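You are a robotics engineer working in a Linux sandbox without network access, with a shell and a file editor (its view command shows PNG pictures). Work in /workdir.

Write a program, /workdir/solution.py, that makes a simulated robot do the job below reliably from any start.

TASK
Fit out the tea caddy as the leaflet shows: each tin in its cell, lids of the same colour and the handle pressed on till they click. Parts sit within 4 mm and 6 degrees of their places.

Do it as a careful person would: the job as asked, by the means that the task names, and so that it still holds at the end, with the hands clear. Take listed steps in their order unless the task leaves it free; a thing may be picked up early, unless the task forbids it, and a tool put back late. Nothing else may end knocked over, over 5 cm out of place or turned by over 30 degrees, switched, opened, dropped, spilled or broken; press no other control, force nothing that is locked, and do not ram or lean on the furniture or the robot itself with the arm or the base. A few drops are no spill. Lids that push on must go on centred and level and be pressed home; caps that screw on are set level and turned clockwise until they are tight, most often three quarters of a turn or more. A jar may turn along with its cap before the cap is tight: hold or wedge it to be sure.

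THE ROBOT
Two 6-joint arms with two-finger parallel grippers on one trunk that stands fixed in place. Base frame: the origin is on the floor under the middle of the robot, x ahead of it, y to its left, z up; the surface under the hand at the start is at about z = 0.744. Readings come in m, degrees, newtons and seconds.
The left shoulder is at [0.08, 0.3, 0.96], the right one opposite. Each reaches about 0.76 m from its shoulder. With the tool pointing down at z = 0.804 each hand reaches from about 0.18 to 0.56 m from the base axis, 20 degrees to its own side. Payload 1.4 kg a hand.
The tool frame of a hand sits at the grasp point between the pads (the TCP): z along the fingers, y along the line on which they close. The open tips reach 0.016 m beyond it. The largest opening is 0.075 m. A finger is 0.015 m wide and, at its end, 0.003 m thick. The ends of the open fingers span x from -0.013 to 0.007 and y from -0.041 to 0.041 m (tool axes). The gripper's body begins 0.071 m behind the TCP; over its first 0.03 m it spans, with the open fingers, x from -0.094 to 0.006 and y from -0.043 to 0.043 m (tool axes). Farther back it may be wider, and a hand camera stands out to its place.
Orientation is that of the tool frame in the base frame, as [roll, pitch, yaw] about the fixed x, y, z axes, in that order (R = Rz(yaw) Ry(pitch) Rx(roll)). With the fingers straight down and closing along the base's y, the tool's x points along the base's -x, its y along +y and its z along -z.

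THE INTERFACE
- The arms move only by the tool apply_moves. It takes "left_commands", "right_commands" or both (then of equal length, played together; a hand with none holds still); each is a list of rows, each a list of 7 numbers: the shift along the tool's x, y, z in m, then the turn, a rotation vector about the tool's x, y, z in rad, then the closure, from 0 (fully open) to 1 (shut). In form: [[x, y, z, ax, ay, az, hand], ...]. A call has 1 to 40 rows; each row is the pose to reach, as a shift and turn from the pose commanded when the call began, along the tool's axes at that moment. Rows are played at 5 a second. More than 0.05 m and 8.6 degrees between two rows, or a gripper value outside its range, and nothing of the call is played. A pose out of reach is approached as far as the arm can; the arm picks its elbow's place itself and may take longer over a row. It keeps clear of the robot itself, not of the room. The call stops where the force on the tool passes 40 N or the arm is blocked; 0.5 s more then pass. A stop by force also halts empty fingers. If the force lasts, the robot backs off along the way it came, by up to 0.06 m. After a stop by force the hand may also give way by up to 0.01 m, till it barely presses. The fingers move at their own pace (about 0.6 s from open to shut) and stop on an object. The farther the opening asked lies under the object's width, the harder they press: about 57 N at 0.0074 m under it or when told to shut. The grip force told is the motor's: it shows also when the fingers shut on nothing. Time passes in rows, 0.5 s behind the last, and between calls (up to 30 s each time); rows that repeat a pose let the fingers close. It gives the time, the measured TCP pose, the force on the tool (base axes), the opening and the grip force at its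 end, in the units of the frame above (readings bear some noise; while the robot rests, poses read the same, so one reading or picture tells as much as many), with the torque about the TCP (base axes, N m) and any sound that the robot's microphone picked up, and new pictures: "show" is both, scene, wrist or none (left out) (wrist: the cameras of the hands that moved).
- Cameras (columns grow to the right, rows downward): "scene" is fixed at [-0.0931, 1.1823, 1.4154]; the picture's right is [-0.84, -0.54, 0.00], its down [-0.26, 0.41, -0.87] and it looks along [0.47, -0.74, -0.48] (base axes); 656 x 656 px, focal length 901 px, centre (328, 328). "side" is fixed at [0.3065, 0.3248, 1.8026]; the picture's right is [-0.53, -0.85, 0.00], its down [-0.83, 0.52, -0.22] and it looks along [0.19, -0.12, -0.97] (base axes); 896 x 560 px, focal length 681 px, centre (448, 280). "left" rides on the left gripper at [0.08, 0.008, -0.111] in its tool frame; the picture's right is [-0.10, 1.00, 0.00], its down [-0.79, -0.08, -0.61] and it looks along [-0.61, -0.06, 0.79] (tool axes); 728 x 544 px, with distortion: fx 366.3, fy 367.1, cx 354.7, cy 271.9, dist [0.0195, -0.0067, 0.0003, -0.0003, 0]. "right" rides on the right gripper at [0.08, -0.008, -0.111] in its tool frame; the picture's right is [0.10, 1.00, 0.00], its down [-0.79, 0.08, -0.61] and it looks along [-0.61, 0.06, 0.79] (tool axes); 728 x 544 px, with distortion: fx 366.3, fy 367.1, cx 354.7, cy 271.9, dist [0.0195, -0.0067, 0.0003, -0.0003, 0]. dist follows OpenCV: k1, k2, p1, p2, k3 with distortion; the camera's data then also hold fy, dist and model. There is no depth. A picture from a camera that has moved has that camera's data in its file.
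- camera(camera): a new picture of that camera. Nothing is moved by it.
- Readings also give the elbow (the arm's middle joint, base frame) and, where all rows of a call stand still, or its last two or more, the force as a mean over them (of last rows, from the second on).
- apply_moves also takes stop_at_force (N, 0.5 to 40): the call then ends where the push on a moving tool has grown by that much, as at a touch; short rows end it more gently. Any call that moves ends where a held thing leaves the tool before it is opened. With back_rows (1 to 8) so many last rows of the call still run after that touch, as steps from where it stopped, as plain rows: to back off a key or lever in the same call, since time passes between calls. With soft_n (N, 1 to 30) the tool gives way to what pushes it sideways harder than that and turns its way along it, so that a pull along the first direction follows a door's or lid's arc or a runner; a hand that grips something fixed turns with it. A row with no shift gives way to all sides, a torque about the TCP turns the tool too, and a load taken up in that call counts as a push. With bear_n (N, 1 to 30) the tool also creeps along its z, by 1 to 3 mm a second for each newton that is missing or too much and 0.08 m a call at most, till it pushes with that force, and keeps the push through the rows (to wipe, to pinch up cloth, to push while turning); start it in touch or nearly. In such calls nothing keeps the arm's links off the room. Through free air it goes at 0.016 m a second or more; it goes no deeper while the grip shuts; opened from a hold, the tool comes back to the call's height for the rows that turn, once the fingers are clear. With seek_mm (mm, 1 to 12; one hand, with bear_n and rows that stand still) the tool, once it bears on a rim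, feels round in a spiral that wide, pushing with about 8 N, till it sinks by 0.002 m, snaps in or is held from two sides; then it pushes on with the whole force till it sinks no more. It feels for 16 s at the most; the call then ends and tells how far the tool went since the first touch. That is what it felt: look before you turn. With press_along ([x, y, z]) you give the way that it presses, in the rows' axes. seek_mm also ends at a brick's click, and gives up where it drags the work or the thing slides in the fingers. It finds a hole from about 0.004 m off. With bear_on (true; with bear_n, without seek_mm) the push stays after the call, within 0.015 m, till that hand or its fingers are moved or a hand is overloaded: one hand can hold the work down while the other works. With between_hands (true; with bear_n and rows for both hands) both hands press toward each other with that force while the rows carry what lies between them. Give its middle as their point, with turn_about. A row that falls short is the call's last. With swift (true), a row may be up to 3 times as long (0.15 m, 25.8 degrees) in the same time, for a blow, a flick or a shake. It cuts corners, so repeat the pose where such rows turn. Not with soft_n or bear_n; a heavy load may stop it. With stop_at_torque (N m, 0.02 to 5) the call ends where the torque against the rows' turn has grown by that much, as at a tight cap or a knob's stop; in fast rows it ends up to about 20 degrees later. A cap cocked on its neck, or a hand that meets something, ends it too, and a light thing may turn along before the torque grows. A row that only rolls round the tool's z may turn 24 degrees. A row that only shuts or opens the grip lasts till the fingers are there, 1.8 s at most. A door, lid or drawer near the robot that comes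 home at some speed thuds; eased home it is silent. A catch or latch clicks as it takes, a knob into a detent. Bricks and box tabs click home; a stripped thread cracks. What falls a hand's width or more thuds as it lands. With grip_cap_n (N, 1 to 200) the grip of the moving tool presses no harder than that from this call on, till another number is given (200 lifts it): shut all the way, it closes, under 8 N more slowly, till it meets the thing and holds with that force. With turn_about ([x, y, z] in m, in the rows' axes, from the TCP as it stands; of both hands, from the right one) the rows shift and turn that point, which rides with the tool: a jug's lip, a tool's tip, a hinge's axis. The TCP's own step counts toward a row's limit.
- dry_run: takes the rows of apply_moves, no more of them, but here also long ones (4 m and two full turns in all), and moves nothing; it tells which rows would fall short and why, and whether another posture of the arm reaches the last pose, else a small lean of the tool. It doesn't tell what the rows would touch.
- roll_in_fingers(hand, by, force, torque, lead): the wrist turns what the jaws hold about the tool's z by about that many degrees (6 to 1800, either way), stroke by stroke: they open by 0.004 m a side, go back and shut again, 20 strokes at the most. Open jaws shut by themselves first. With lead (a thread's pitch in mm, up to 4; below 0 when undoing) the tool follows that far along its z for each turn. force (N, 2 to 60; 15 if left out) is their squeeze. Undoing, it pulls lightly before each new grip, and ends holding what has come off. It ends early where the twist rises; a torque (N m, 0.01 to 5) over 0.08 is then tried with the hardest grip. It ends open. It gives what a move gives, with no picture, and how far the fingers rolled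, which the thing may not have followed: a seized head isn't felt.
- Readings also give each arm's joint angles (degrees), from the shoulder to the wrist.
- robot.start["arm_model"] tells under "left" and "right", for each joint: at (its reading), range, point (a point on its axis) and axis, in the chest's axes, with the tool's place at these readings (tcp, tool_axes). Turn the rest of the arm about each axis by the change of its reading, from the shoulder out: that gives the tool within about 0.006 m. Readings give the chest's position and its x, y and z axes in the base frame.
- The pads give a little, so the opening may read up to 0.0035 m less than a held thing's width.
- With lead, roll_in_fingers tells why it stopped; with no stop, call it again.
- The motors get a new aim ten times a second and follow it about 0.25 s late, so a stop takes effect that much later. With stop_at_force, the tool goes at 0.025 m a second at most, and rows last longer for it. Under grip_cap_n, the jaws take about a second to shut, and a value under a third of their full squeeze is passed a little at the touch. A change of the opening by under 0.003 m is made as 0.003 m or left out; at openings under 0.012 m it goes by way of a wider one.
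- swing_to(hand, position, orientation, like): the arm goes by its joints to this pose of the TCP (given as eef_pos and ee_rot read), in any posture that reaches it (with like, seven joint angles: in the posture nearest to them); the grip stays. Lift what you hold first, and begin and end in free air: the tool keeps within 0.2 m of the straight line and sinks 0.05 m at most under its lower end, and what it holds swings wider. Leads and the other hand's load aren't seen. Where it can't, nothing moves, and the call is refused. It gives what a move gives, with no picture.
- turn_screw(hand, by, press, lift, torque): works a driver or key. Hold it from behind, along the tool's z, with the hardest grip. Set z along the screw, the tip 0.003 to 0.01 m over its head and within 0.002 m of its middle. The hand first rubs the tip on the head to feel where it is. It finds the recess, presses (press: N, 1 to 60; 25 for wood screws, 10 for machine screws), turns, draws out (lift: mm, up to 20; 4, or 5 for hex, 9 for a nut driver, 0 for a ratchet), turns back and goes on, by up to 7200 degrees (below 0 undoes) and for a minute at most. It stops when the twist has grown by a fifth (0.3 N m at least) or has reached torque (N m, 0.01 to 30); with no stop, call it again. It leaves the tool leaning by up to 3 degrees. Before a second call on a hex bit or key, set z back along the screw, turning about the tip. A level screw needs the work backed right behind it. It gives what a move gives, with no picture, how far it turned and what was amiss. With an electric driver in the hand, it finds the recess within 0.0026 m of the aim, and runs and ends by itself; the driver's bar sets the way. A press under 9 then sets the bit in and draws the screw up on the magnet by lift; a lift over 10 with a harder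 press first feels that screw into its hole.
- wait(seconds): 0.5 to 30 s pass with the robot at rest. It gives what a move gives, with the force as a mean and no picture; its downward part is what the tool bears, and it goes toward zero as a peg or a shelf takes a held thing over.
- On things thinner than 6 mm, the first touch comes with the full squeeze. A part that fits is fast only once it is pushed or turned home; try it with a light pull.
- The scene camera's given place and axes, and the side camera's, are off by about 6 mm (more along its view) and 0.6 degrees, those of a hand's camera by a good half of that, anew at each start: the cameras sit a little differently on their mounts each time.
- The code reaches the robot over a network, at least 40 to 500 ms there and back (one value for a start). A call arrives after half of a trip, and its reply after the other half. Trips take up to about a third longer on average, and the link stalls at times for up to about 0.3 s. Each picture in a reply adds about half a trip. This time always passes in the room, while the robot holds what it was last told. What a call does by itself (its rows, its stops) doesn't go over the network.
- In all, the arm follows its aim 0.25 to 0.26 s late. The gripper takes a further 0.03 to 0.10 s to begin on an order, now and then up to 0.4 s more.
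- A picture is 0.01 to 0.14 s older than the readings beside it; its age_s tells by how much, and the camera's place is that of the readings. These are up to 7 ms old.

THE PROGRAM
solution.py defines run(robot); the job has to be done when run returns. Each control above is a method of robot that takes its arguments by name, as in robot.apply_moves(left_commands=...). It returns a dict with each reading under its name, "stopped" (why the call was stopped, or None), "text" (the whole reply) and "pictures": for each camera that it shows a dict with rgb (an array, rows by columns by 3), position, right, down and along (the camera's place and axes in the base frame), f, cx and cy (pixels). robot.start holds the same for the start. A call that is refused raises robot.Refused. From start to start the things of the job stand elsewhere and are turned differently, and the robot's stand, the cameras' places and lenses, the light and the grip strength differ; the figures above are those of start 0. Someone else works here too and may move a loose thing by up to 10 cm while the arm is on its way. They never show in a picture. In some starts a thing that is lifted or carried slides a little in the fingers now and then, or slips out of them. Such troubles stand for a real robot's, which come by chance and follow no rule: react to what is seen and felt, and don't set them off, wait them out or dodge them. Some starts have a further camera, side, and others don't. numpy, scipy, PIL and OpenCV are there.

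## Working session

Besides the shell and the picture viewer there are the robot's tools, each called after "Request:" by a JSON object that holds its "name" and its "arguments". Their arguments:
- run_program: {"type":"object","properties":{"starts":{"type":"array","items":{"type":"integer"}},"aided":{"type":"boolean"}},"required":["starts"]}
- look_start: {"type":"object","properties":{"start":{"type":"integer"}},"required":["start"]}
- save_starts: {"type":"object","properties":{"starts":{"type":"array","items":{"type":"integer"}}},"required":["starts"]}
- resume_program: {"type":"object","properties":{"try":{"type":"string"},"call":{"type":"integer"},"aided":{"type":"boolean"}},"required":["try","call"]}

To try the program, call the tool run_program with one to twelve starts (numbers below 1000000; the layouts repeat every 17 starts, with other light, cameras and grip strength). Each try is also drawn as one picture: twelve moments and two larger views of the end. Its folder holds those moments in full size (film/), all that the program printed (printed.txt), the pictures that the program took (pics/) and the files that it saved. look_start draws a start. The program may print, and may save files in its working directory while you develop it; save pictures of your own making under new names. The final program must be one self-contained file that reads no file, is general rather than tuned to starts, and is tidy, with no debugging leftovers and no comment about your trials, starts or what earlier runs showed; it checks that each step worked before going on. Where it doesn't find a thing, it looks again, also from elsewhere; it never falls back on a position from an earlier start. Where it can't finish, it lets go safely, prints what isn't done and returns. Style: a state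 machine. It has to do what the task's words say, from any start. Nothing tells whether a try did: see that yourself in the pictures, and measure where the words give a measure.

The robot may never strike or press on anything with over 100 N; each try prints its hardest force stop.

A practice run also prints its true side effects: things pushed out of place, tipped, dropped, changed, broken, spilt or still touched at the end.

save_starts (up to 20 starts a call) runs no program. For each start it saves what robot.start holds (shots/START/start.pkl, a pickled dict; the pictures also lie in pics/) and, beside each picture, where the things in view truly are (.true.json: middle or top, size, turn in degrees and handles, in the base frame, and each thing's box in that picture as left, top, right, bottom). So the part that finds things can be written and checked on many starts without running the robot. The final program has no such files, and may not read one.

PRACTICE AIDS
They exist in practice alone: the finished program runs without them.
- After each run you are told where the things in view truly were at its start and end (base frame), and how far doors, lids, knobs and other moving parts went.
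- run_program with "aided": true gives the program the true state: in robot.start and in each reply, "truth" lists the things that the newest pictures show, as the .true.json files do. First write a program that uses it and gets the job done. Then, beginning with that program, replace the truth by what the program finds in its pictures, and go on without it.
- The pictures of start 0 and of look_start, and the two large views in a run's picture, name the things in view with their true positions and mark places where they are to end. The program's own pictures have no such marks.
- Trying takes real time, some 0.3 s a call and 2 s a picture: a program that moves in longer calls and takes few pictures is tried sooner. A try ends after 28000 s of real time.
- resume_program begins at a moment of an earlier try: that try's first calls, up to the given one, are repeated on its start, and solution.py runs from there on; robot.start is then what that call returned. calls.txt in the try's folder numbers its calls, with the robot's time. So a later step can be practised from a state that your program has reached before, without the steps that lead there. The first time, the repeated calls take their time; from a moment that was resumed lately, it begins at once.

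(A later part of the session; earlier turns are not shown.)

Request:
{"name": "run_program", "arguments": {"starts": [1036,1037,1038,1039,1040,1041,1042,1043,1044,1045,1046,1047]}}

```text
start 1036: the program ran to its end; ended at 1209 s after 501 calls; force stops 0; side effects: none; picture: runs/062_start1036/film.png
truly, at the start (base frame, m): tea caddy middle [0.529, 0.007, 0.771], turned 89.0 degrees; long divider middle [0.507, -0.235, 0.773], turned -100.0 degrees; short divider middle [0.429, -0.221, 0.773], turned -100.0 degrees; short divider middle [0.468, -0.228, 0.773], turned -100.0 degrees; green tea tin middle [0.632, 0.294, 0.784], turned -26.0 degrees; red tea tin middle [0.441, 0.346, 0.784], turned 94.0 degrees; yellow tea tin middle [0.459, 0.265, 0.784], turned -13.0 degrees; blue tea tin middle [0.758, 0.318, 0.784], turned -97.0 degrees; orange tea tin middle [0.659, 0.008, 0.784], turned -160.0 degrees; purple tea tin middle [0.718, 0.12, 0.784], turned -73.0 degrees; green tin lid middle [0.367, -0.124, 0.756], turned 75.0 degrees; red tin lid middle [0.466, 0.177, 0.756], turned 157.0 degrees; yellow tin lid middle [0.665, -0.11, 0.756], turned 134.0 degrees; blue tin lid middle [0.317, -0.224, 0.756], turned 169.0 degrees; orange tin lid middle [0.389, -0.385, 0.756], turned -58.0 degrees; purple tin lid middle [0.409, 0.094, 0.756], turned 13.0 degrees
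truly, at the end (base frame, m): tea caddy middle [0.519, 0.004, 0.771], turned 90.0 degrees; long divider middle [0.519, 0.004, 0.774], turned -90.0 degrees; short divider middle [0.519, -0.025, 0.774], turned -180.0 degrees; short divider middle [0.519, 0.034, 0.774], turned -180.0 degrees; green tea tin middle [0.488, -0.053, 0.79], turned -86.0 degrees; red tea tin middle [0.488, 0.006, 0.79], turned 35.0 degrees; yellow tea tin middle [0.487, 0.063, 0.79], turned -9.0 degrees; blue tea tin middle [0.547, -0.053, 0.79], turned -106.0 degrees; orange tea tin middle [0.547, 0.004, 0.79], turned 171.0 degrees; purple tea tin middle [0.546, 0.065, 0.79], turned -62.0 degrees; green tin lid middle [0.488, -0.053, 0.824], turned 96.0 degrees; red tin lid middle [0.488, 0.006, 0.824], turned 128.0 degrees; yellow tin lid middle [0.487, 0.063, 0.824], turned 125.0 degrees; blue tin lid middle [0.547, -0.053, 0.824], turned 119.0 degrees; orange tin lid middle [0.547, 0.004, 0.824], turned 72.0 degrees; purple tin lid middle [0.546, 0.065, 0.824], turned -17.0 degrees
The caddy is fitted out.

start 1037: the program ran to its end; ended at 1148 s after 529 calls; force stops 0; side effects: none; picture: runs/062_start1037/film.png
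truly, at the start (base frame, m): tea caddy middle [0.527, 0.186, 0.754], turned -84.0 degrees; long divider middle [0.655, -0.04, 0.756], turned -87.0 degrees; short divider middle [0.575, -0.044, 0.756], turned -87.0 degrees; short divider middle [0.615, -0.042, 0.756], turned -87.0 degrees; green tea tin middle [0.339, 0.387, 0.768], turned -168.0 degrees; red tea tin middle [0.451, 0.381, 0.768], turned 99.0 degrees; yellow tea tin middle [0.641, 0.268, 0.768], turned -166.0 degrees; blue tea tin middle [0.653, 0.123, 0.768], turned 71.0 degrees; orange tea tin middle [0.385, 0.247, 0.768], turned 168.0 degrees; purple tea tin middle [0.548, 0.367, 0.768], turned 20.0 degrees; green tin lid middle [0.42, -0.048, 0.739], turned 166.0 degrees; red tin lid middle [0.346, 0.524, 0.739], turned -77.0 degrees; yellow tin lid middle [0.392, 0.08, 0.739], turned 52.0 degrees; blue tin lid middle [0.473, -0.18, 0.739], turned 81.0 degrees; orange tin lid middle [0.362, -0.2, 0.739], turned 71.0 degrees; purple tin lid middle [0.378, 0.165, 0.739], turned 25.0 degrees
truly, at the end (base frame, m): tea caddy middle [0.522, 0.186, 0.754], turned -84.0 degrees; long divider middle [0.522, 0.186, 0.757], turned -84.0 degrees; short divider middle [0.525, 0.157, 0.757], turned 6.0 degrees; short divider middle [0.519, 0.215, 0.757], turned 5.0 degrees; green tea tin middle [0.545, 0.247, 0.774], turned -92.0 degrees; red tea tin middle [0.549, 0.189, 0.774], turned -105.0 degrees; yellow tea tin middle [0.555, 0.132, 0.774], turned 171.0 degrees; blue tea tin middle [0.485, 0.242, 0.774], turned 46.0 degrees; orange tea tin middle [0.491, 0.185, 0.774], turned -132.0 degrees; purple tea tin middle [0.496, 0.126, 0.774], turned -16.0 degrees; green tin lid middle [0.545, 0.247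, 0.807], turned -169.0 degrees; red tin lid middle [0.549, 0.189, 0.807], turned -131.0 degrees; yellow tin lid middle [0.555, 0.132, 0.807], turned 47.0 degrees; blue tin lid middle [0.485, 0.242, 0.807], turned -114.0 degrees; orange tin lid middle [0.491, 0.185, 0.807], turned 97.0 degrees; purple tin lid middle [0.496, 0.126, 0.807], turned -19.0 degrees
SLIDE: the arm fell short
The caddy is fitted out.

start 1038: the program ran to its end; ended at 1353 s after 485 calls; force stops 0; side effects: none; picture: runs/062_start1038/film.png
truly, at the start (base frame, m): tea caddy middle [0.672, 0.032, 0.754], turned -126.0 degrees; long divider middle [0.544, -0.222, 0.756], turned -108.0 degrees; short divider middle [0.468, -0.197, 0.756], turned -108.0 degrees; short divider middle [0.506, -0.209, 0.756], turned -108.0 degrees; green tea tin middle [1.023, 0.155, 0.768], turned 106.0 degrees; red tea tin middle [0.699, 0.398, 0.768], turned 86.0 degrees; yellow tea tin middle [0.809, 0.157, 0.768], turned 15.0 degrees; blue tea tin middle [0.514, 0.113, 0.768], turned -119.0 degrees; orange tea tin middle [0.899, 0.264, 0.768], turned -164.0 degrees; purple tea tin middle [0.751, -0.064, 0.768], turned -7.0 degrees; green tin lid middle [0.51, 0.018, 0.739], turned 126.0 degrees; red tin lid middle [0.602, 0.157, 0.739], turned -21.0 degrees; yellow tin lid middle [0.411, -0.009, 0.739], turned -28.0 degrees; blue tin lid middle [0.334, -0.194, 0.739], turned -175.0 degrees; orange tin lid middle [0.35, -0.097, 0.739], turned -74.0 degrees; purple tin lid middle [0.695, 0.264, 0.739], turned 112.0 degrees
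truly, at the end (base frame, m): tea caddy middle [0.483, 0.027, 0.754], turned -103.0 degrees; long divider middle [0.482, 0.027, 0.757], turned -103.0 degrees; short divider middle [0.476, -0.002, 0.757], turned 167.0 degrees; short divider middle [0.489, 0.056, 0.757], turned 167.0 degrees; green tea tin middle [1.023, 0.155, 0.768], turned 106.0 degrees; red tea tin middle [0.51, 0.023, 0.774], turned 53.0 degrees; yellow tea tin middle [0.828, 0.156, 0.768], turned 34.0 degrees; blue tea tin middle [0.466, 0.093, 0.774], turned -121.0 degrees; orange tea tin middle [0.899, 0.264, 0.768], turned -164.0 degrees; purple tea tin middle [0.439, -0.025, 0.774], turned 52.0 degrees; green tin lid middle [0.531, 0.232, 0.739], turned -15.0 degrees; red tin lid middle [0.51, 0.023, 0.807], turned -54.0 degrees; yellow tin lid middle [0.354, -0.018, 0.739], turned 61.0 degrees; blue tin lid middle [0.466, 0.093, 0.807], turned -129.0 degrees; orange tin lid middle [0.35, -0.097, 0.739], turned -74.0 degrees; purple tin lid middle [0.439, -0.025, 0.807], turned 59.0 degrees
GRIP: the fingers missed the yellow tin
GRIP: the fingers missed the handle
Not done: green tin, green lid, yellow tin, yellow lid, orange tin, orange lid, handle

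start 1039: the program ran to its end; ended at 1322 s after 545 calls; force stops 0; side effects: none; picture: runs/062_start1039/film.png
truly, at the start (base frame, m): tea caddy middle [0.539, 0.169, 0.754], turned 22.0 degrees; long divider middle [0.694, -0.048, 0.756], turned -68.0 degrees; short divider middle [0.62, -0.078, 0.756], turned -68.0 degrees; short divider middle [0.657, -0.063, 0.756], turned -68.0 degrees; green tea tin middle [0.444, 0.524, 0.768], turned -81.0 degrees; red tea tin middle [0.579, 0.464, 0.768], turned 118.0 degrees; yellow tea tin middle [0.384, 0.372, 0.768], turned 83.0 degrees; blue tea tin middle [0.349, 0.47, 0.768], turned 109.0 degrees; orange tea tin middle [0.427, 0.288, 0.768], turned 161.0 degrees; purple tea tin middle [0.522, 0.586, 0.768], turned -33.0 degrees; green tin lid middle [0.387, 0.074, 0.739], turned 1.0 degrees; red tin lid middle [0.294, 0.386, 0.739], turned 15.0 degrees; yellow tin lid middle [0.515, 0.021, 0.739], turned -79.0 degrees; blue tin lid middle [0.447, -0.226, 0.739], turned -179.0 degrees; orange tin lid middle [0.524, -0.109, 0.739], turned -4.0 degrees; purple tin lid middle [0.547, 0.343, 0.739], turned 20.0 degrees
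truly, at the end (base frame, m): tea caddy middle [0.536, 0.169, 0.754], turned 22.0 degrees; long divider middle [0.536, 0.169, 0.757], turned 22.0 degrees; short divider middle [0.563, 0.18, 0.757], turned -68.0 degrees; short divider middle [0.508, 0.158, 0.757], turned -68.0 degrees; green tea tin middle [0.468, 0.175, 0.774], turned 4.0 degrees; red tea tin middle [0.522, 0.197, 0.774], turned 100.0 degrees; yellow tea tin middle [0.576, 0.22, 0.774], turned 66.0 degrees; blue tea tin middle [0.492, 0.117, 0.774], turned -58.0 degrees; orange tea tin middle [0.544, 0.143, 0.774], turned -59.0 degrees; purple tea tin middle [0.598, 0.165, 0.774], turned -92.0 degrees; green tin lid middle [0.468, 0.175, 0.807], turned 12.0 degrees; red tin lid middle [0.522, 0.197, 0.807], turned 47.0 degrees; yellow tin lid middle [0.576, 0.22, 0.807], turned -58.0 degrees; blue tin lid middle [0.492, 0.117, 0.807], turned 144.0 degrees; orange tin lid middle [0.544, 0.143, 0.807], turned 128.0 degrees; purple tin lid middle [0.598, 0.165, 0.807], turned 3.0 degrees
The caddy is fitted out.

start 1040: the program ran to its end; ended at 1400 s after 588 calls; force stops 0; side effects: none; picture: runs/062_start1040/film.png
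truly, at the start (base frame, m): tea caddy middle [0.598, 0.064, 0.753], turned 6.0 degrees; long divider middle [0.567, -0.155, 0.755], turned -67.0 degrees; short divider middle [0.493, -0.186, 0.755], turned -67.0 degrees; short divider middle [0.53, -0.171, 0.755], turned -67.0 degrees; green tea tin middle [0.48, 0.32, 0.766], turned -39.0 degrees; red tea tin middle [0.647, 0.189, 0.766], turned -82.0 degrees; yellow tea tin middle [0.391, 0.313, 0.766], turned 159.0 degrees; blue tea tin middle [0.499, 0.197, 0.766], turned 4.0 degrees; orange tea tin middle [0.658, 0.423, 0.766], turned 90.0 degrees; purple tea tin middle [0.562, 0.354, 0.766], turned 120.0 degrees; green tin lid middle [0.377, -0.117, 0.738], turned 79.0 degrees; red tin lid middle [0.443, 0.417, 0.738], turned -6.0 degrees; yellow tin lid middle [0.39, -0.217, 0.738], turned -23.0 degrees; blue tin lid middle [0.51, -0.362, 0.738], turned -70.0 degrees; orange tin lid middle [0.406, -0.313, 0.738], turned 77.0 degrees; purple tin lid middle [0.408, 0.088, 0.738], turned -73.0 degrees
truly, at the end (base frame, m): tea caddy middle [0.413, 0.06, 0.753], turned -16.0 degrees; long divider middle [0.413, 0.06, 0.756], turned -16.0 degrees; short divider middle [0.441, 0.052, 0.756], turned 74.0 degrees; short divider middle [0.385, 0.068, 0.756], turned 74.0 degrees; green tea tin middle [0.363, 0.103, 0.772], turned -135.0 degrees; red tea tin middle [0.42, 0.09, 0.772], turned -57.0 degrees; yellow tea tin middle [0.475, 0.07, 0.772], turned -150.0 degrees; blue tea tin middle [0.347, 0.048, 0.772], turned 148.0 degrees; orange tea tin middle [0.404, 0.033, 0.772], turned 92.0 degrees; purple tea tin middle [0.46, 0.016, 0.772], turned 74.0 degrees; green tin lid middle [0.363, 0.103, 0.806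], turned 93.0 degrees; red tin lid middle [0.42, 0.09, 0.806], turned -71.0 degrees; yellow tin lid middle [0.475, 0.07, 0.806], turned 0.0 degrees; blue tin lid middle [0.347, 0.048, 0.806], turned -36.0 degrees; orange tin lid middle [0.404, 0.033, 0.806], turned 40.0 degrees; purple tin lid middle [0.46, 0.016, 0.806], turned -100.0 degrees
The caddy is fitted out.

start 1041: the program ran to its end; ended at 1237 s after 520 calls; force stops 0; side effects: none; picture: runs/062_start1041/film.png
truly, at the start (base frame, m): tea caddy middle [0.498, 0.125, 0.767], turned -80.0 degrees; long divider middle [0.689, -0.091, 0.769], turned -84.0 degrees; short divider middle [0.609, -0.099, 0.769], turned -84.0 degrees; short divider middle [0.649, -0.095, 0.769], turned -84.0 degrees; green tea tin middle [0.45, 0.468, 0.781], turned 117.0 degrees; red tea tin middle [0.429, 0.272, 0.781], turned -7.0 degrees; yellow tea tin middle [0.358, 0.481, 0.781], turned 75.0 degrees; blue tea tin middle [0.559, 0.297, 0.781], turned 87.0 degrees; orange tea tin middle [0.338, 0.374, 0.781], turned -106.0 degrees; purple tea tin middle [0.546, 0.421, 0.781], turned -141.0 degrees; green tin lid middle [0.623, 0.223, 0.752], turned -57.0 degrees; red tin lid middle [0.237, 0.469, 0.752], turned -171.0 degrees; yellow tin lid middle [0.425, -0.077, 0.752], turned -23.0 degrees; blue tin lid middle [0.337, -0.114, 0.752], turned -34.0 degrees; orange tin lid middle [0.486, -0.213, 0.752], turned -107.0 degrees; purple tin lid middle [0.244, 0.383, 0.752], turned 91.0 degrees
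truly, at the end (base frame, m): tea caddy middle [0.495, 0.125, 0.767], turned -80.0 degrees; long divider middle [0.495, 0.125, 0.77], turned -80.0 degrees; short divider middle [0.5, 0.096, 0.77], turned 10.0 degrees; short divider middle [0.49, 0.154, 0.77], turned 10.0 degrees; green tea tin middle [0.515, 0.189, 0.787], turned 87.0 degrees; red tea tin middle [0.523, 0.132, 0.787], turned 3.0 degrees; yellow tea tin middle [0.532, 0.073, 0.787], turned 25.0 degrees; blue tea tin middle [0.454, 0.179, 0.787], turned 146.0 degrees; orange tea tin middle [0.464, 0.119, 0.787], turned -6.0 degrees; purple tea tin middle [0.474, 0.062, 0.787], turned -31.0 degrees; green tin lid middle [0.515, 0.189, 0.82], turned -87.0 degrees; red tin lid middle [0.523, 0.132, 0.82], turned -52.0 degrees; yellow tin lid middle [0.532, 0.073, 0.82], turned 166.0 degrees; blue tin lid middle [0.454, 0.179, 0.82], turned 155.0 degrees; orange tin lid middle [0.464, 0.119, 0.82], turned -53.0 degrees; purple tin lid middle [0.474, 0.062, 0.82], turned -99.0 degrees
LIFT: stopped in row 8 (left hand): the held thing left the tool; the commanded pose is now the measured one
The caddy is fitted out.

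start 1042: the program ran to its end; ended at 1782 s after 721 calls; force stops 0; side effects: none; picture: runs/062_start1042/film.png
truly, at the start (base frame, m): tea caddy middle [0.608, -0.029, 0.76], turned -78.0 degrees; long divider middle [0.751, -0.257, 0.762], turned -88.0 degrees; short divider middle [0.671, -0.26, 0.762], turned -88.0 degrees; short divider middle [0.711, -0.258, 0.762], turned -88.0 degrees; green tea tin middle [0.425, 0.292, 0.773], turned -79.0 degrees; red tea tin middle [0.77, 0.048, 0.773], turned -108.0 degrees; yellow tea tin middle [0.652, 0.154, 0.773], turned 66.0 degrees; blue tea tin middle [0.779, 0.262, 0.773], turned -120.0 degrees; orange tea tin middle [0.496, 0.13, 0.773], turned 52.0 degrees; purple tea tin middle [0.662, 0.318, 0.773], turned -115.0 degrees; green tin lid middle [0.567, -0.203, 0.745], turned -137.0 degrees; red tin lid middle [0.363, 0.066, 0.745], turned -95.0 degrees; yellow tin lid middle [0.583, -0.344, 0.745], turned 114.0 degrees; blue tin lid middle [0.461, -0.185, 0.745], turned -158.0 degrees; orange tin lid middle [0.602, -0.451, 0.745], turned -19.0 degrees; purple tin lid middle [0.459, 0.003, 0.745], turned -156.0 degrees
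truly, at the end (base frame, m): tea caddy middle [0.465, -0.008, 0.76], turned -90.0 degrees; long divider middle [0.464, -0.008, 0.763], turned -90.0 degrees; short divider middle [0.464, -0.037, 0.763], turned -179.0 degrees; short divider middle [0.464, 0.022, 0.763], turned -180.0 degrees; green tea tin middle [0.491, 0.052, 0.779], turned -83.0 degrees; red tea tin middle [0.492, -0.007, 0.779], turned -178.0 degrees; yellow tea tin middle [0.492, -0.068, 0.779], turned 45.0 degrees; blue tea tin middle [0.436, 0.051, 0.779], turned -159.0 degrees; orange tea tin middle [0.434, -0.01, 0.779], turned -8.0 degrees; purple tea tin middle [0.433, -0.064, 0.779], turned -153.0 degrees; green tin lid middle [0.491, 0.052, 0.813], turned 132.0 degrees; red tin lid middle [0.492, -0.007, 0.813], turned 135.0 degrees; yellow tin lid middle [0.492, -0.068, 0.813], turned 135.0 degrees; blue tin lid middle [0.436, 0.051, 0.813], turned -98.0 degrees; orange tin lid middle [0.434, -0.01, 0.813], turned 31.0 degrees; purple tin lid middle [0.433, -0.064, 0.813], turned -85.0 degrees
The caddy is fitted out.

start 1043: the program ran to its end; ended at 1256 s after 581 calls; force stops 0; side effects: none; picture: runs/062_start1043/film.png
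truly, at the start (base frame, m): tea caddy middle [0.553, -0.002, 0.767], turned -92.0 degrees; long divider middle [0.609, -0.289, 0.769], turned -86.0 degrees; short divider middle [0.529, -0.294, 0.769], turned -86.0 degrees; short divider middle [0.569, -0.291, 0.769], turned -86.0 degrees; green tea tin middle [0.386, 0.334, 0.781], turned 132.0 degrees; red tea tin middle [0.568, 0.179, 0.781], turned -149.0 degrees; yellow tea tin middle [0.476, 0.211, 0.781], turned -85.0 degrees; blue tea tin middle [0.562, 0.38, 0.781], turned -80.0 degrees; orange tea tin middle [0.673, 0.276, 0.781], turned 144.0 degrees; purple tea tin middle [0.66, 0.182, 0.781], turned 125.0 degrees; green tin lid middle [0.42, -0.052, 0.752], turned 148.0 degrees; red tin lid middle [0.383, 0.058, 0.752], turned -41.0 degrees; yellow tin lid middle [0.445, -0.207, 0.752], turned 73.0 degrees; blue tin lid middle [0.785, -0.267, 0.752], turned 31.0 degrees; orange tin lid middle [0.359, -0.256, 0.752], turned -91.0 degrees; purple tin lid middle [0.357, -0.165, 0.752], turned 63.0 degrees
truly, at the end (base frame, m): tea caddy middle [0.445, -0.022, 0.767], turned -116.0 degrees; long divider middle [0.445, -0.022, 0.77], turned 64.0 degrees; short divider middle [0.458, 0.005, 0.77], turned -26.0 degrees; short divider middle [0.433, -0.049, 0.77], turned -25.0 degrees; green tea tin middle [0.496, 0.021, 0.787], turned 86.0 degrees; red tea tin middle [0.471, -0.032, 0.787], turned 148.0 degrees; yellow tea tin middle [0.444, -0.087, 0.787], turned -151.0 degrees; blue tea tin middle [0.443, 0.045, 0.787], turned -126.0 degrees; orange tea tin middle [0.417, -0.01, 0.787], turned 158.0 degrees; purple tea tin middle [0.392, -0.062, 0.787], turned 158.0 degrees; green tin lid middle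 [0.496, 0.021, 0.82], turned -97.0 degrees; red tin lid middle [0.471, -0.032, 0.82], turned 104.0 degrees; yellow tin lid middle [0.444, -0.087, 0.82], turned -33.0 degrees; blue tin lid middle [0.443, 0.045, 0.82], turned 52.0 degrees; orange tin lid middle [0.417, -0.01, 0.82], turned 1.0 degrees; purple tin lid middle [0.392, -0.062, 0.82], turned -123.0 degrees
The caddy is fitted out.

start 1044: the program ran to its end; ended at 1323 s after 580 calls; force stops 0; side effects: none; picture: runs/062_start1044/film.png
truly, at the start (base frame, m): tea caddy middle [0.534, 0.052, 0.771], turned -96.0 degrees; long divider middle [0.62, -0.194, 0.773], turned -86.0 degrees; short divider middle [0.54, -0.2, 0.773], turned -86.0 degrees; short divider middle [0.58, -0.197, 0.773], turned -86.0 degrees; green tea tin middle [0.421, 0.395, 0.785], turned -47.0 degrees; red tea tin middle [0.655, 0.363, 0.785], turned 42.0 degrees; yellow tea tin middle [0.402, 0.172, 0.785], turned 159.0 degrees; blue tea tin middle [0.592, 0.257, 0.785], turned 1.0 degrees; orange tea tin middle [0.39, 0.261, 0.785], turned -178.0 degrees; purple tea tin middle [0.473, 0.258, 0.785], turned 76.0 degrees; green tin lid middle [0.366, -0.048, 0.756], turned 89.0 degrees; red tin lid middle [0.672, 0.071, 0.756], turned 164.0 degrees; yellow tin lid middle [0.458, -0.363, 0.756], turned -97.0 degrees; blue tin lid middle [0.381, -0.259, 0.756], turned 170.0 degrees; orange tin lid middle [0.453, -0.255, 0.756], turned -99.0 degrees; purple tin lid middle [0.41, 0.028, 0.756], turned 3.0 degrees
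truly, at the end (base frame, m): tea caddy middle [0.465, 0.034, 0.771], turned -95.0 degrees; long divider middle [0.465, 0.034, 0.774], turned -95.0 degrees; short divider middle [0.462, 0.005, 0.774], turned 175.0 degrees; short divider middle [0.468, 0.064, 0.774], turned 175.0 degrees; green tea tin middle [0.498, 0.091, 0.791], turned -111.0 degrees; red tea tin middle [0.493, 0.034, 0.791], turned -34.0 degrees; yellow tea tin middle [0.486, -0.028, 0.791], turned 130.0 degrees; blue tea tin middle [0.439, 0.094, 0.791], turned -16.0 degrees; orange tea tin middle [0.434, 0.038, 0.791], turned 56.0 degrees; purple tea tin middle [0.429, -0.02, 0.791], turned 31.0 degrees; green tin lid middle [0.498, 0.091, 0.825], turned 103.0 degrees; red tin lid middle [0.493, 0.034, 0.825], turned 148.0 degrees; yellow tin lid middle [0.486, -0.028, 0.825], turned 98.0 degrees; blue tin lid middle [0.439, 0.094, 0.825], turned -165.0 degrees; orange tin lid middle [0.434, 0.038, 0.825], turned -147.0 degrees; purple tin lid middle [0.429, -0.02, 0.825], turned -162.0 degrees
The caddy is fitted out.

start 1045: the program ran to its end; ended at 1061 s after 473 calls; force stops 0; side effects: none; picture: runs/062_start1045/film.png
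truly, at the start (base frame, m): tea caddy middle [0.494, 0.036, 0.752], turned -99.0 degrees; long divider middle [0.545, -0.236, 0.754], turned -95.0 degrees; short divider middle [0.466, -0.229, 0.754], turned -95.0 degrees; short divider middle [0.505, -0.233, 0.754], turned -95.0 degrees; green tea tin middle [0.544, 0.248, 0.766], turned 81.0 degrees; red tea tin middle [0.38, 0.448, 0.766], turned 11.0 degrees; yellow tea tin middle [0.628, 0.027, 0.766], turned -85.0 degrees; blue tea tin middle [0.471, 0.361, 0.766], turned 102.0 degrees; orange tea tin middle [0.285, 0.355, 0.766], turned -72.0 degrees; purple tea tin middle [0.626, 0.363, 0.766], turned 75.0 degrees; green tin lid middle [0.344, 0.115, 0.737], turned 19.0 degrees; red tin lid middle [0.368, 0.203, 0.737], turned -9.0 degrees; yellow tin lid middle [0.35, -0.198, 0.737], turned 3.0 degrees; blue tin lid middle [0.34, -0.103, 0.737], turned 99.0 degrees; orange tin lid middle [0.334, 0.006, 0.737], turned -67.0 degrees; purple tin lid middle [0.367, 0.31, 0.737], turned -166.0 degrees
truly, at the end (base frame, m): tea caddy middle [0.491, 0.035, 0.752], turned -100.0 degrees; long divider middle [0.491, 0.035, 0.755], turned -100.0 degrees; short divider middle [0.496, 0.064, 0.755], turned 170.0 degrees; short divider middle [0.486, 0.006, 0.755], turned 170.0 degrees; green tea tin middle [0.529, 0.09, 0.772], turned 61.0 degrees; red tea tin middle [0.519, 0.032, 0.772], turned -78.0 degrees; yellow tea tin middle [0.507, -0.03, 0.772], turned -74.0 degrees; blue tea tin middle [0.473, 0.097, 0.772], turned 179.0 degrees; orange tea tin middle [0.461, 0.042, 0.772], turned 138.0 degrees; purple tea tin middle [0.45, -0.015, 0.772], turned 106.0 degrees; green tin lid middle [0.529, 0.09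, 0.806], turned 68.0 degrees; red tin lid middle [0.519, 0.032, 0.806], turned 30.0 degrees; yellow tin lid middle [0.507, -0.03, 0.806], turned 4.0 degrees; blue tin lid middle [0.473, 0.097, 0.806], turned -94.0 degrees; orange tin lid middle [0.461, 0.042, 0.806], turned -47.0 degrees; purple tin lid middle [0.45, -0.015, 0.806], turned 44.0 degrees
The caddy is fitted out.

start 1046: the program ran to its end; ended at 1334 s after 538 calls; force stops 0; side effects: none; picture: runs/062_start1046/film.png
truly, at the start (base frame, m): tea caddy middle [0.482, 0.144, 0.757], turned -85.0 degrees; long divider middle [0.565, -0.155, 0.759], turned -94.0 degrees; short divider middle [0.485, -0.15, 0.759], turned -94.0 degrees; short divider middle [0.525, -0.152, 0.759], turned -94.0 degrees; green tea tin middle [0.607, 0.458, 0.771], turned 79.0 degrees; red tea tin middle [0.592, 0.355, 0.771], turned -136.0 degrees; yellow tea tin middle [0.347, 0.438, 0.771], turned -161.0 degrees; blue tea tin middle [0.411, 0.338, 0.771], turned -121.0 degrees; orange tea tin middle [0.312, 0.214, 0.771], turned -99.0 degrees; purple tea tin middle [0.656, 0.248, 0.771], turned 144.0 degrees; green tin lid middle [0.423, -0.021, 0.742], turned -21.0 degrees; red tin lid middle [0.331, 0.343, 0.742], turned -87.0 degrees; yellow tin lid middle [0.34, -0.047, 0.742], turned -98.0 degrees; blue tin lid middle [0.351, -0.207, 0.742], turned -92.0 degrees; orange tin lid middle [0.332, -0.128, 0.742], turned -61.0 degrees; purple tin lid middle [0.344, 0.094, 0.742], turned -21.0 degrees
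truly, at the end (base frame, m): tea caddy middle [0.434, 0.079, 0.757], turned -95.0 degrees; long divider middle [0.434, 0.079, 0.76], turned -95.0 degrees; short divider middle [0.431, 0.05, 0.76], turned 175.0 degrees; short divider middle [0.437, 0.109, 0.76], turned -5.0 degrees; green tea tin middle [0.467, 0.137, 0.777], turned 75.0 degrees; red tea tin middle [0.462, 0.079, 0.777], turned 159.0 degrees; yellow tea tin middle [0.457, 0.02, 0.777], turned 34.0 degrees; blue tea tin middle [0.408, 0.141, 0.777], turned -124.0 degrees; orange tea tin middle [0.403, 0.084, 0.777], turned 135.0 degrees; purple tea tin middle [0.398, 0.023, 0.777], turned -180.0 degrees; green tin lid middle [0.467, 0.137, 0.81], turned 123.0 degrees; red tin lid middle [0.462, 0.079, 0.81], turned -43.0 degrees; yellow tin lid middle [0.457, 0.02, 0.81], turned 86.0 degrees; blue tin lid middle [0.408, 0.141, 0.81], turned -50.0 degrees; orange tin lid middle [0.403, 0.084, 0.81], turned -36.0 degrees; purple tin lid middle [0.398, 0.023, 0.81], turned -57.0 degrees
The caddy is fitted out.

start 1047: the program ran to its end; ended at 1367 s after 592 calls; force stops 0; side effects: none; picture: runs/062_start1047/film.png
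truly, at the start (base frame, m): tea caddy middle [0.589, 0.099, 0.764], turned -105.0 degrees; long divider middle [0.57, -0.166, 0.766], turned -101.0 degrees; short divider middle [0.491, -0.15, 0.766], turned -101.0 degrees; short divider middle [0.531, -0.158, 0.766], turned -101.0 degrees; green tea tin middle [0.493, 0.503, 0.778], turned 131.0 degrees; red tea tin middle [0.753, 0.211, 0.778], turned 7.0 degrees; yellow tea tin middle [0.544, 0.361, 0.778], turned 153.0 degrees; blue tea tin middle [0.716, 0.053, 0.778], turned 108.0 degrees; orange tea tin middle [0.681, 0.45, 0.778], turned 3.0 degrees; purple tea tin middle [0.472, 0.183, 0.778], turned 46.0 degrees; green tin lid middle [0.439, -0.003, 0.749], turned 5.0 degrees; red tin lid middle [0.368, 0.181, 0.749], turned 164.0 degrees; yellow tin lid middle [0.44, -0.312, 0.749], turned -146.0 degrees; blue tin lid middle [0.793, -0.158, 0.749], turned -36.0 degrees; orange tin lid middle [0.337, -0.13, 0.749], turned -81.0 degrees; purple tin lid middle [0.454, 0.364, 0.749], turned -61.0 degrees
truly, at the end (base frame, m): tea caddy middle [0.461, 0.074, 0.764], turned -93.0 degrees; long divider middle [0.46, 0.074, 0.767], turned -93.0 degrees; short divider middle [0.459, 0.045, 0.767], turned 177.0 degrees; short divider middle [0.462, 0.103, 0.767], turned 177.0 degrees; green tea tin middle [0.491, 0.132, 0.784], turned 89.0 degrees; red tea tin middle [0.488, 0.074, 0.784], turned -85.0 degrees; yellow tea tin middle [0.485, 0.013, 0.784], turned 97.0 degrees; blue tea tin middle [0.432, 0.132, 0.784], turned 156.0 degrees; orange tea tin middle [0.429, 0.075, 0.784], turned 20.0 degrees; purple tea tin middle [0.427, 0.018, 0.784], turned 0.0 degrees; green tin lid middle [0.491, 0.132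, 0.817], turned 82.0 degrees; red tin lid middle [0.488, 0.074, 0.817], turned 142.0 degrees; yellow tin lid middle [0.485, 0.013, 0.817], turned -89.0 degrees; blue tin lid middle [0.432, 0.132, 0.817], turned -5.0 degrees; orange tin lid middle [0.429, 0.075, 0.817], turned -55.0 degrees; purple tin lid middle [0.427, 0.018, 0.817], turned -134.0 degrees
The caddy is fitted out.
```

```bash
cd /workdir; export OMP_NUM_THREADS=1; cat dev/ends.py; python dev/ends.py 062 1036:0.519,0.004 1037:0.522,0.186 1039:0.536,0.169 1040:0.413,0.06 1041:0.495,0.125 1042:0.465,-0.008; cp v/a.png v/b.png;  python dev/ends.py 062 1043:0.445,-0.022 1044:0.465,0.034 1045:0.491,0.035 1046:0.434,0.079 1047:0.461,0.074
```

```text
"""python dev/ends.py RUN start:x,y ... -> v/a.png: crops of the last pictures round the caddy"""
import sys, glob, json, os, numpy as np
from PIL import Image, ImageDraw
run = int(sys.argv[1]); tiles = []
for arg in sys.argv[2:]:
    s, xy = arg.split(':'); p = np.array([*map(float, xy.split(',')), 0.80])
    d = 'runs/%03d_start%s/pics/' % (run, s)
    fs = sorted(glob.glob(d + '*.png'), key=lambda f: -int(os.path.basename(f).split('_')[0]))[:6]
    cand = []
    for f in fs:
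        j = json.load(open(f[:-3] + 'json')); im = Image.open(f)
        v = p - j['position']; z = v @ j['along']; F = j.get('f', j.get('fx'))
        if z < 0.03: continue
        u, w = j['cx'] + F * (v @ j['right']) / z, j['cy'] + F * (v @ j['down']) / z
        r = F * 0.125 / z
        if 0 < u < im.width and 0 < w < im.height:
            t = im.crop((int(u - r), int(w - r), int(u + r), int(w + r))).resize((300, 300), Image.LANCZOS)
            ImageDraw.Draw(t).text((3, 3), s + ' ' + os.path.basename(f), fill='yellow')
            cand.append(('scene' in f or 'side' in f, t))
    fixed = [t for k, t in cand if k][:2]; wrist = [t for k, t in cand if not k][::-1]
    tiles.append((fixed + wrist)[:3])
sheet = Image.new('RGB', (1800, 300 * ((len(tiles) + 1) // 2)))
for i, ts in enumerate(tiles):
    for k, t in enumerate(ts): sheet.paste(t, (900 * (i % 2) + 300 * k, 300 * (i // 2)))
sheet.save('v/a.png')
```

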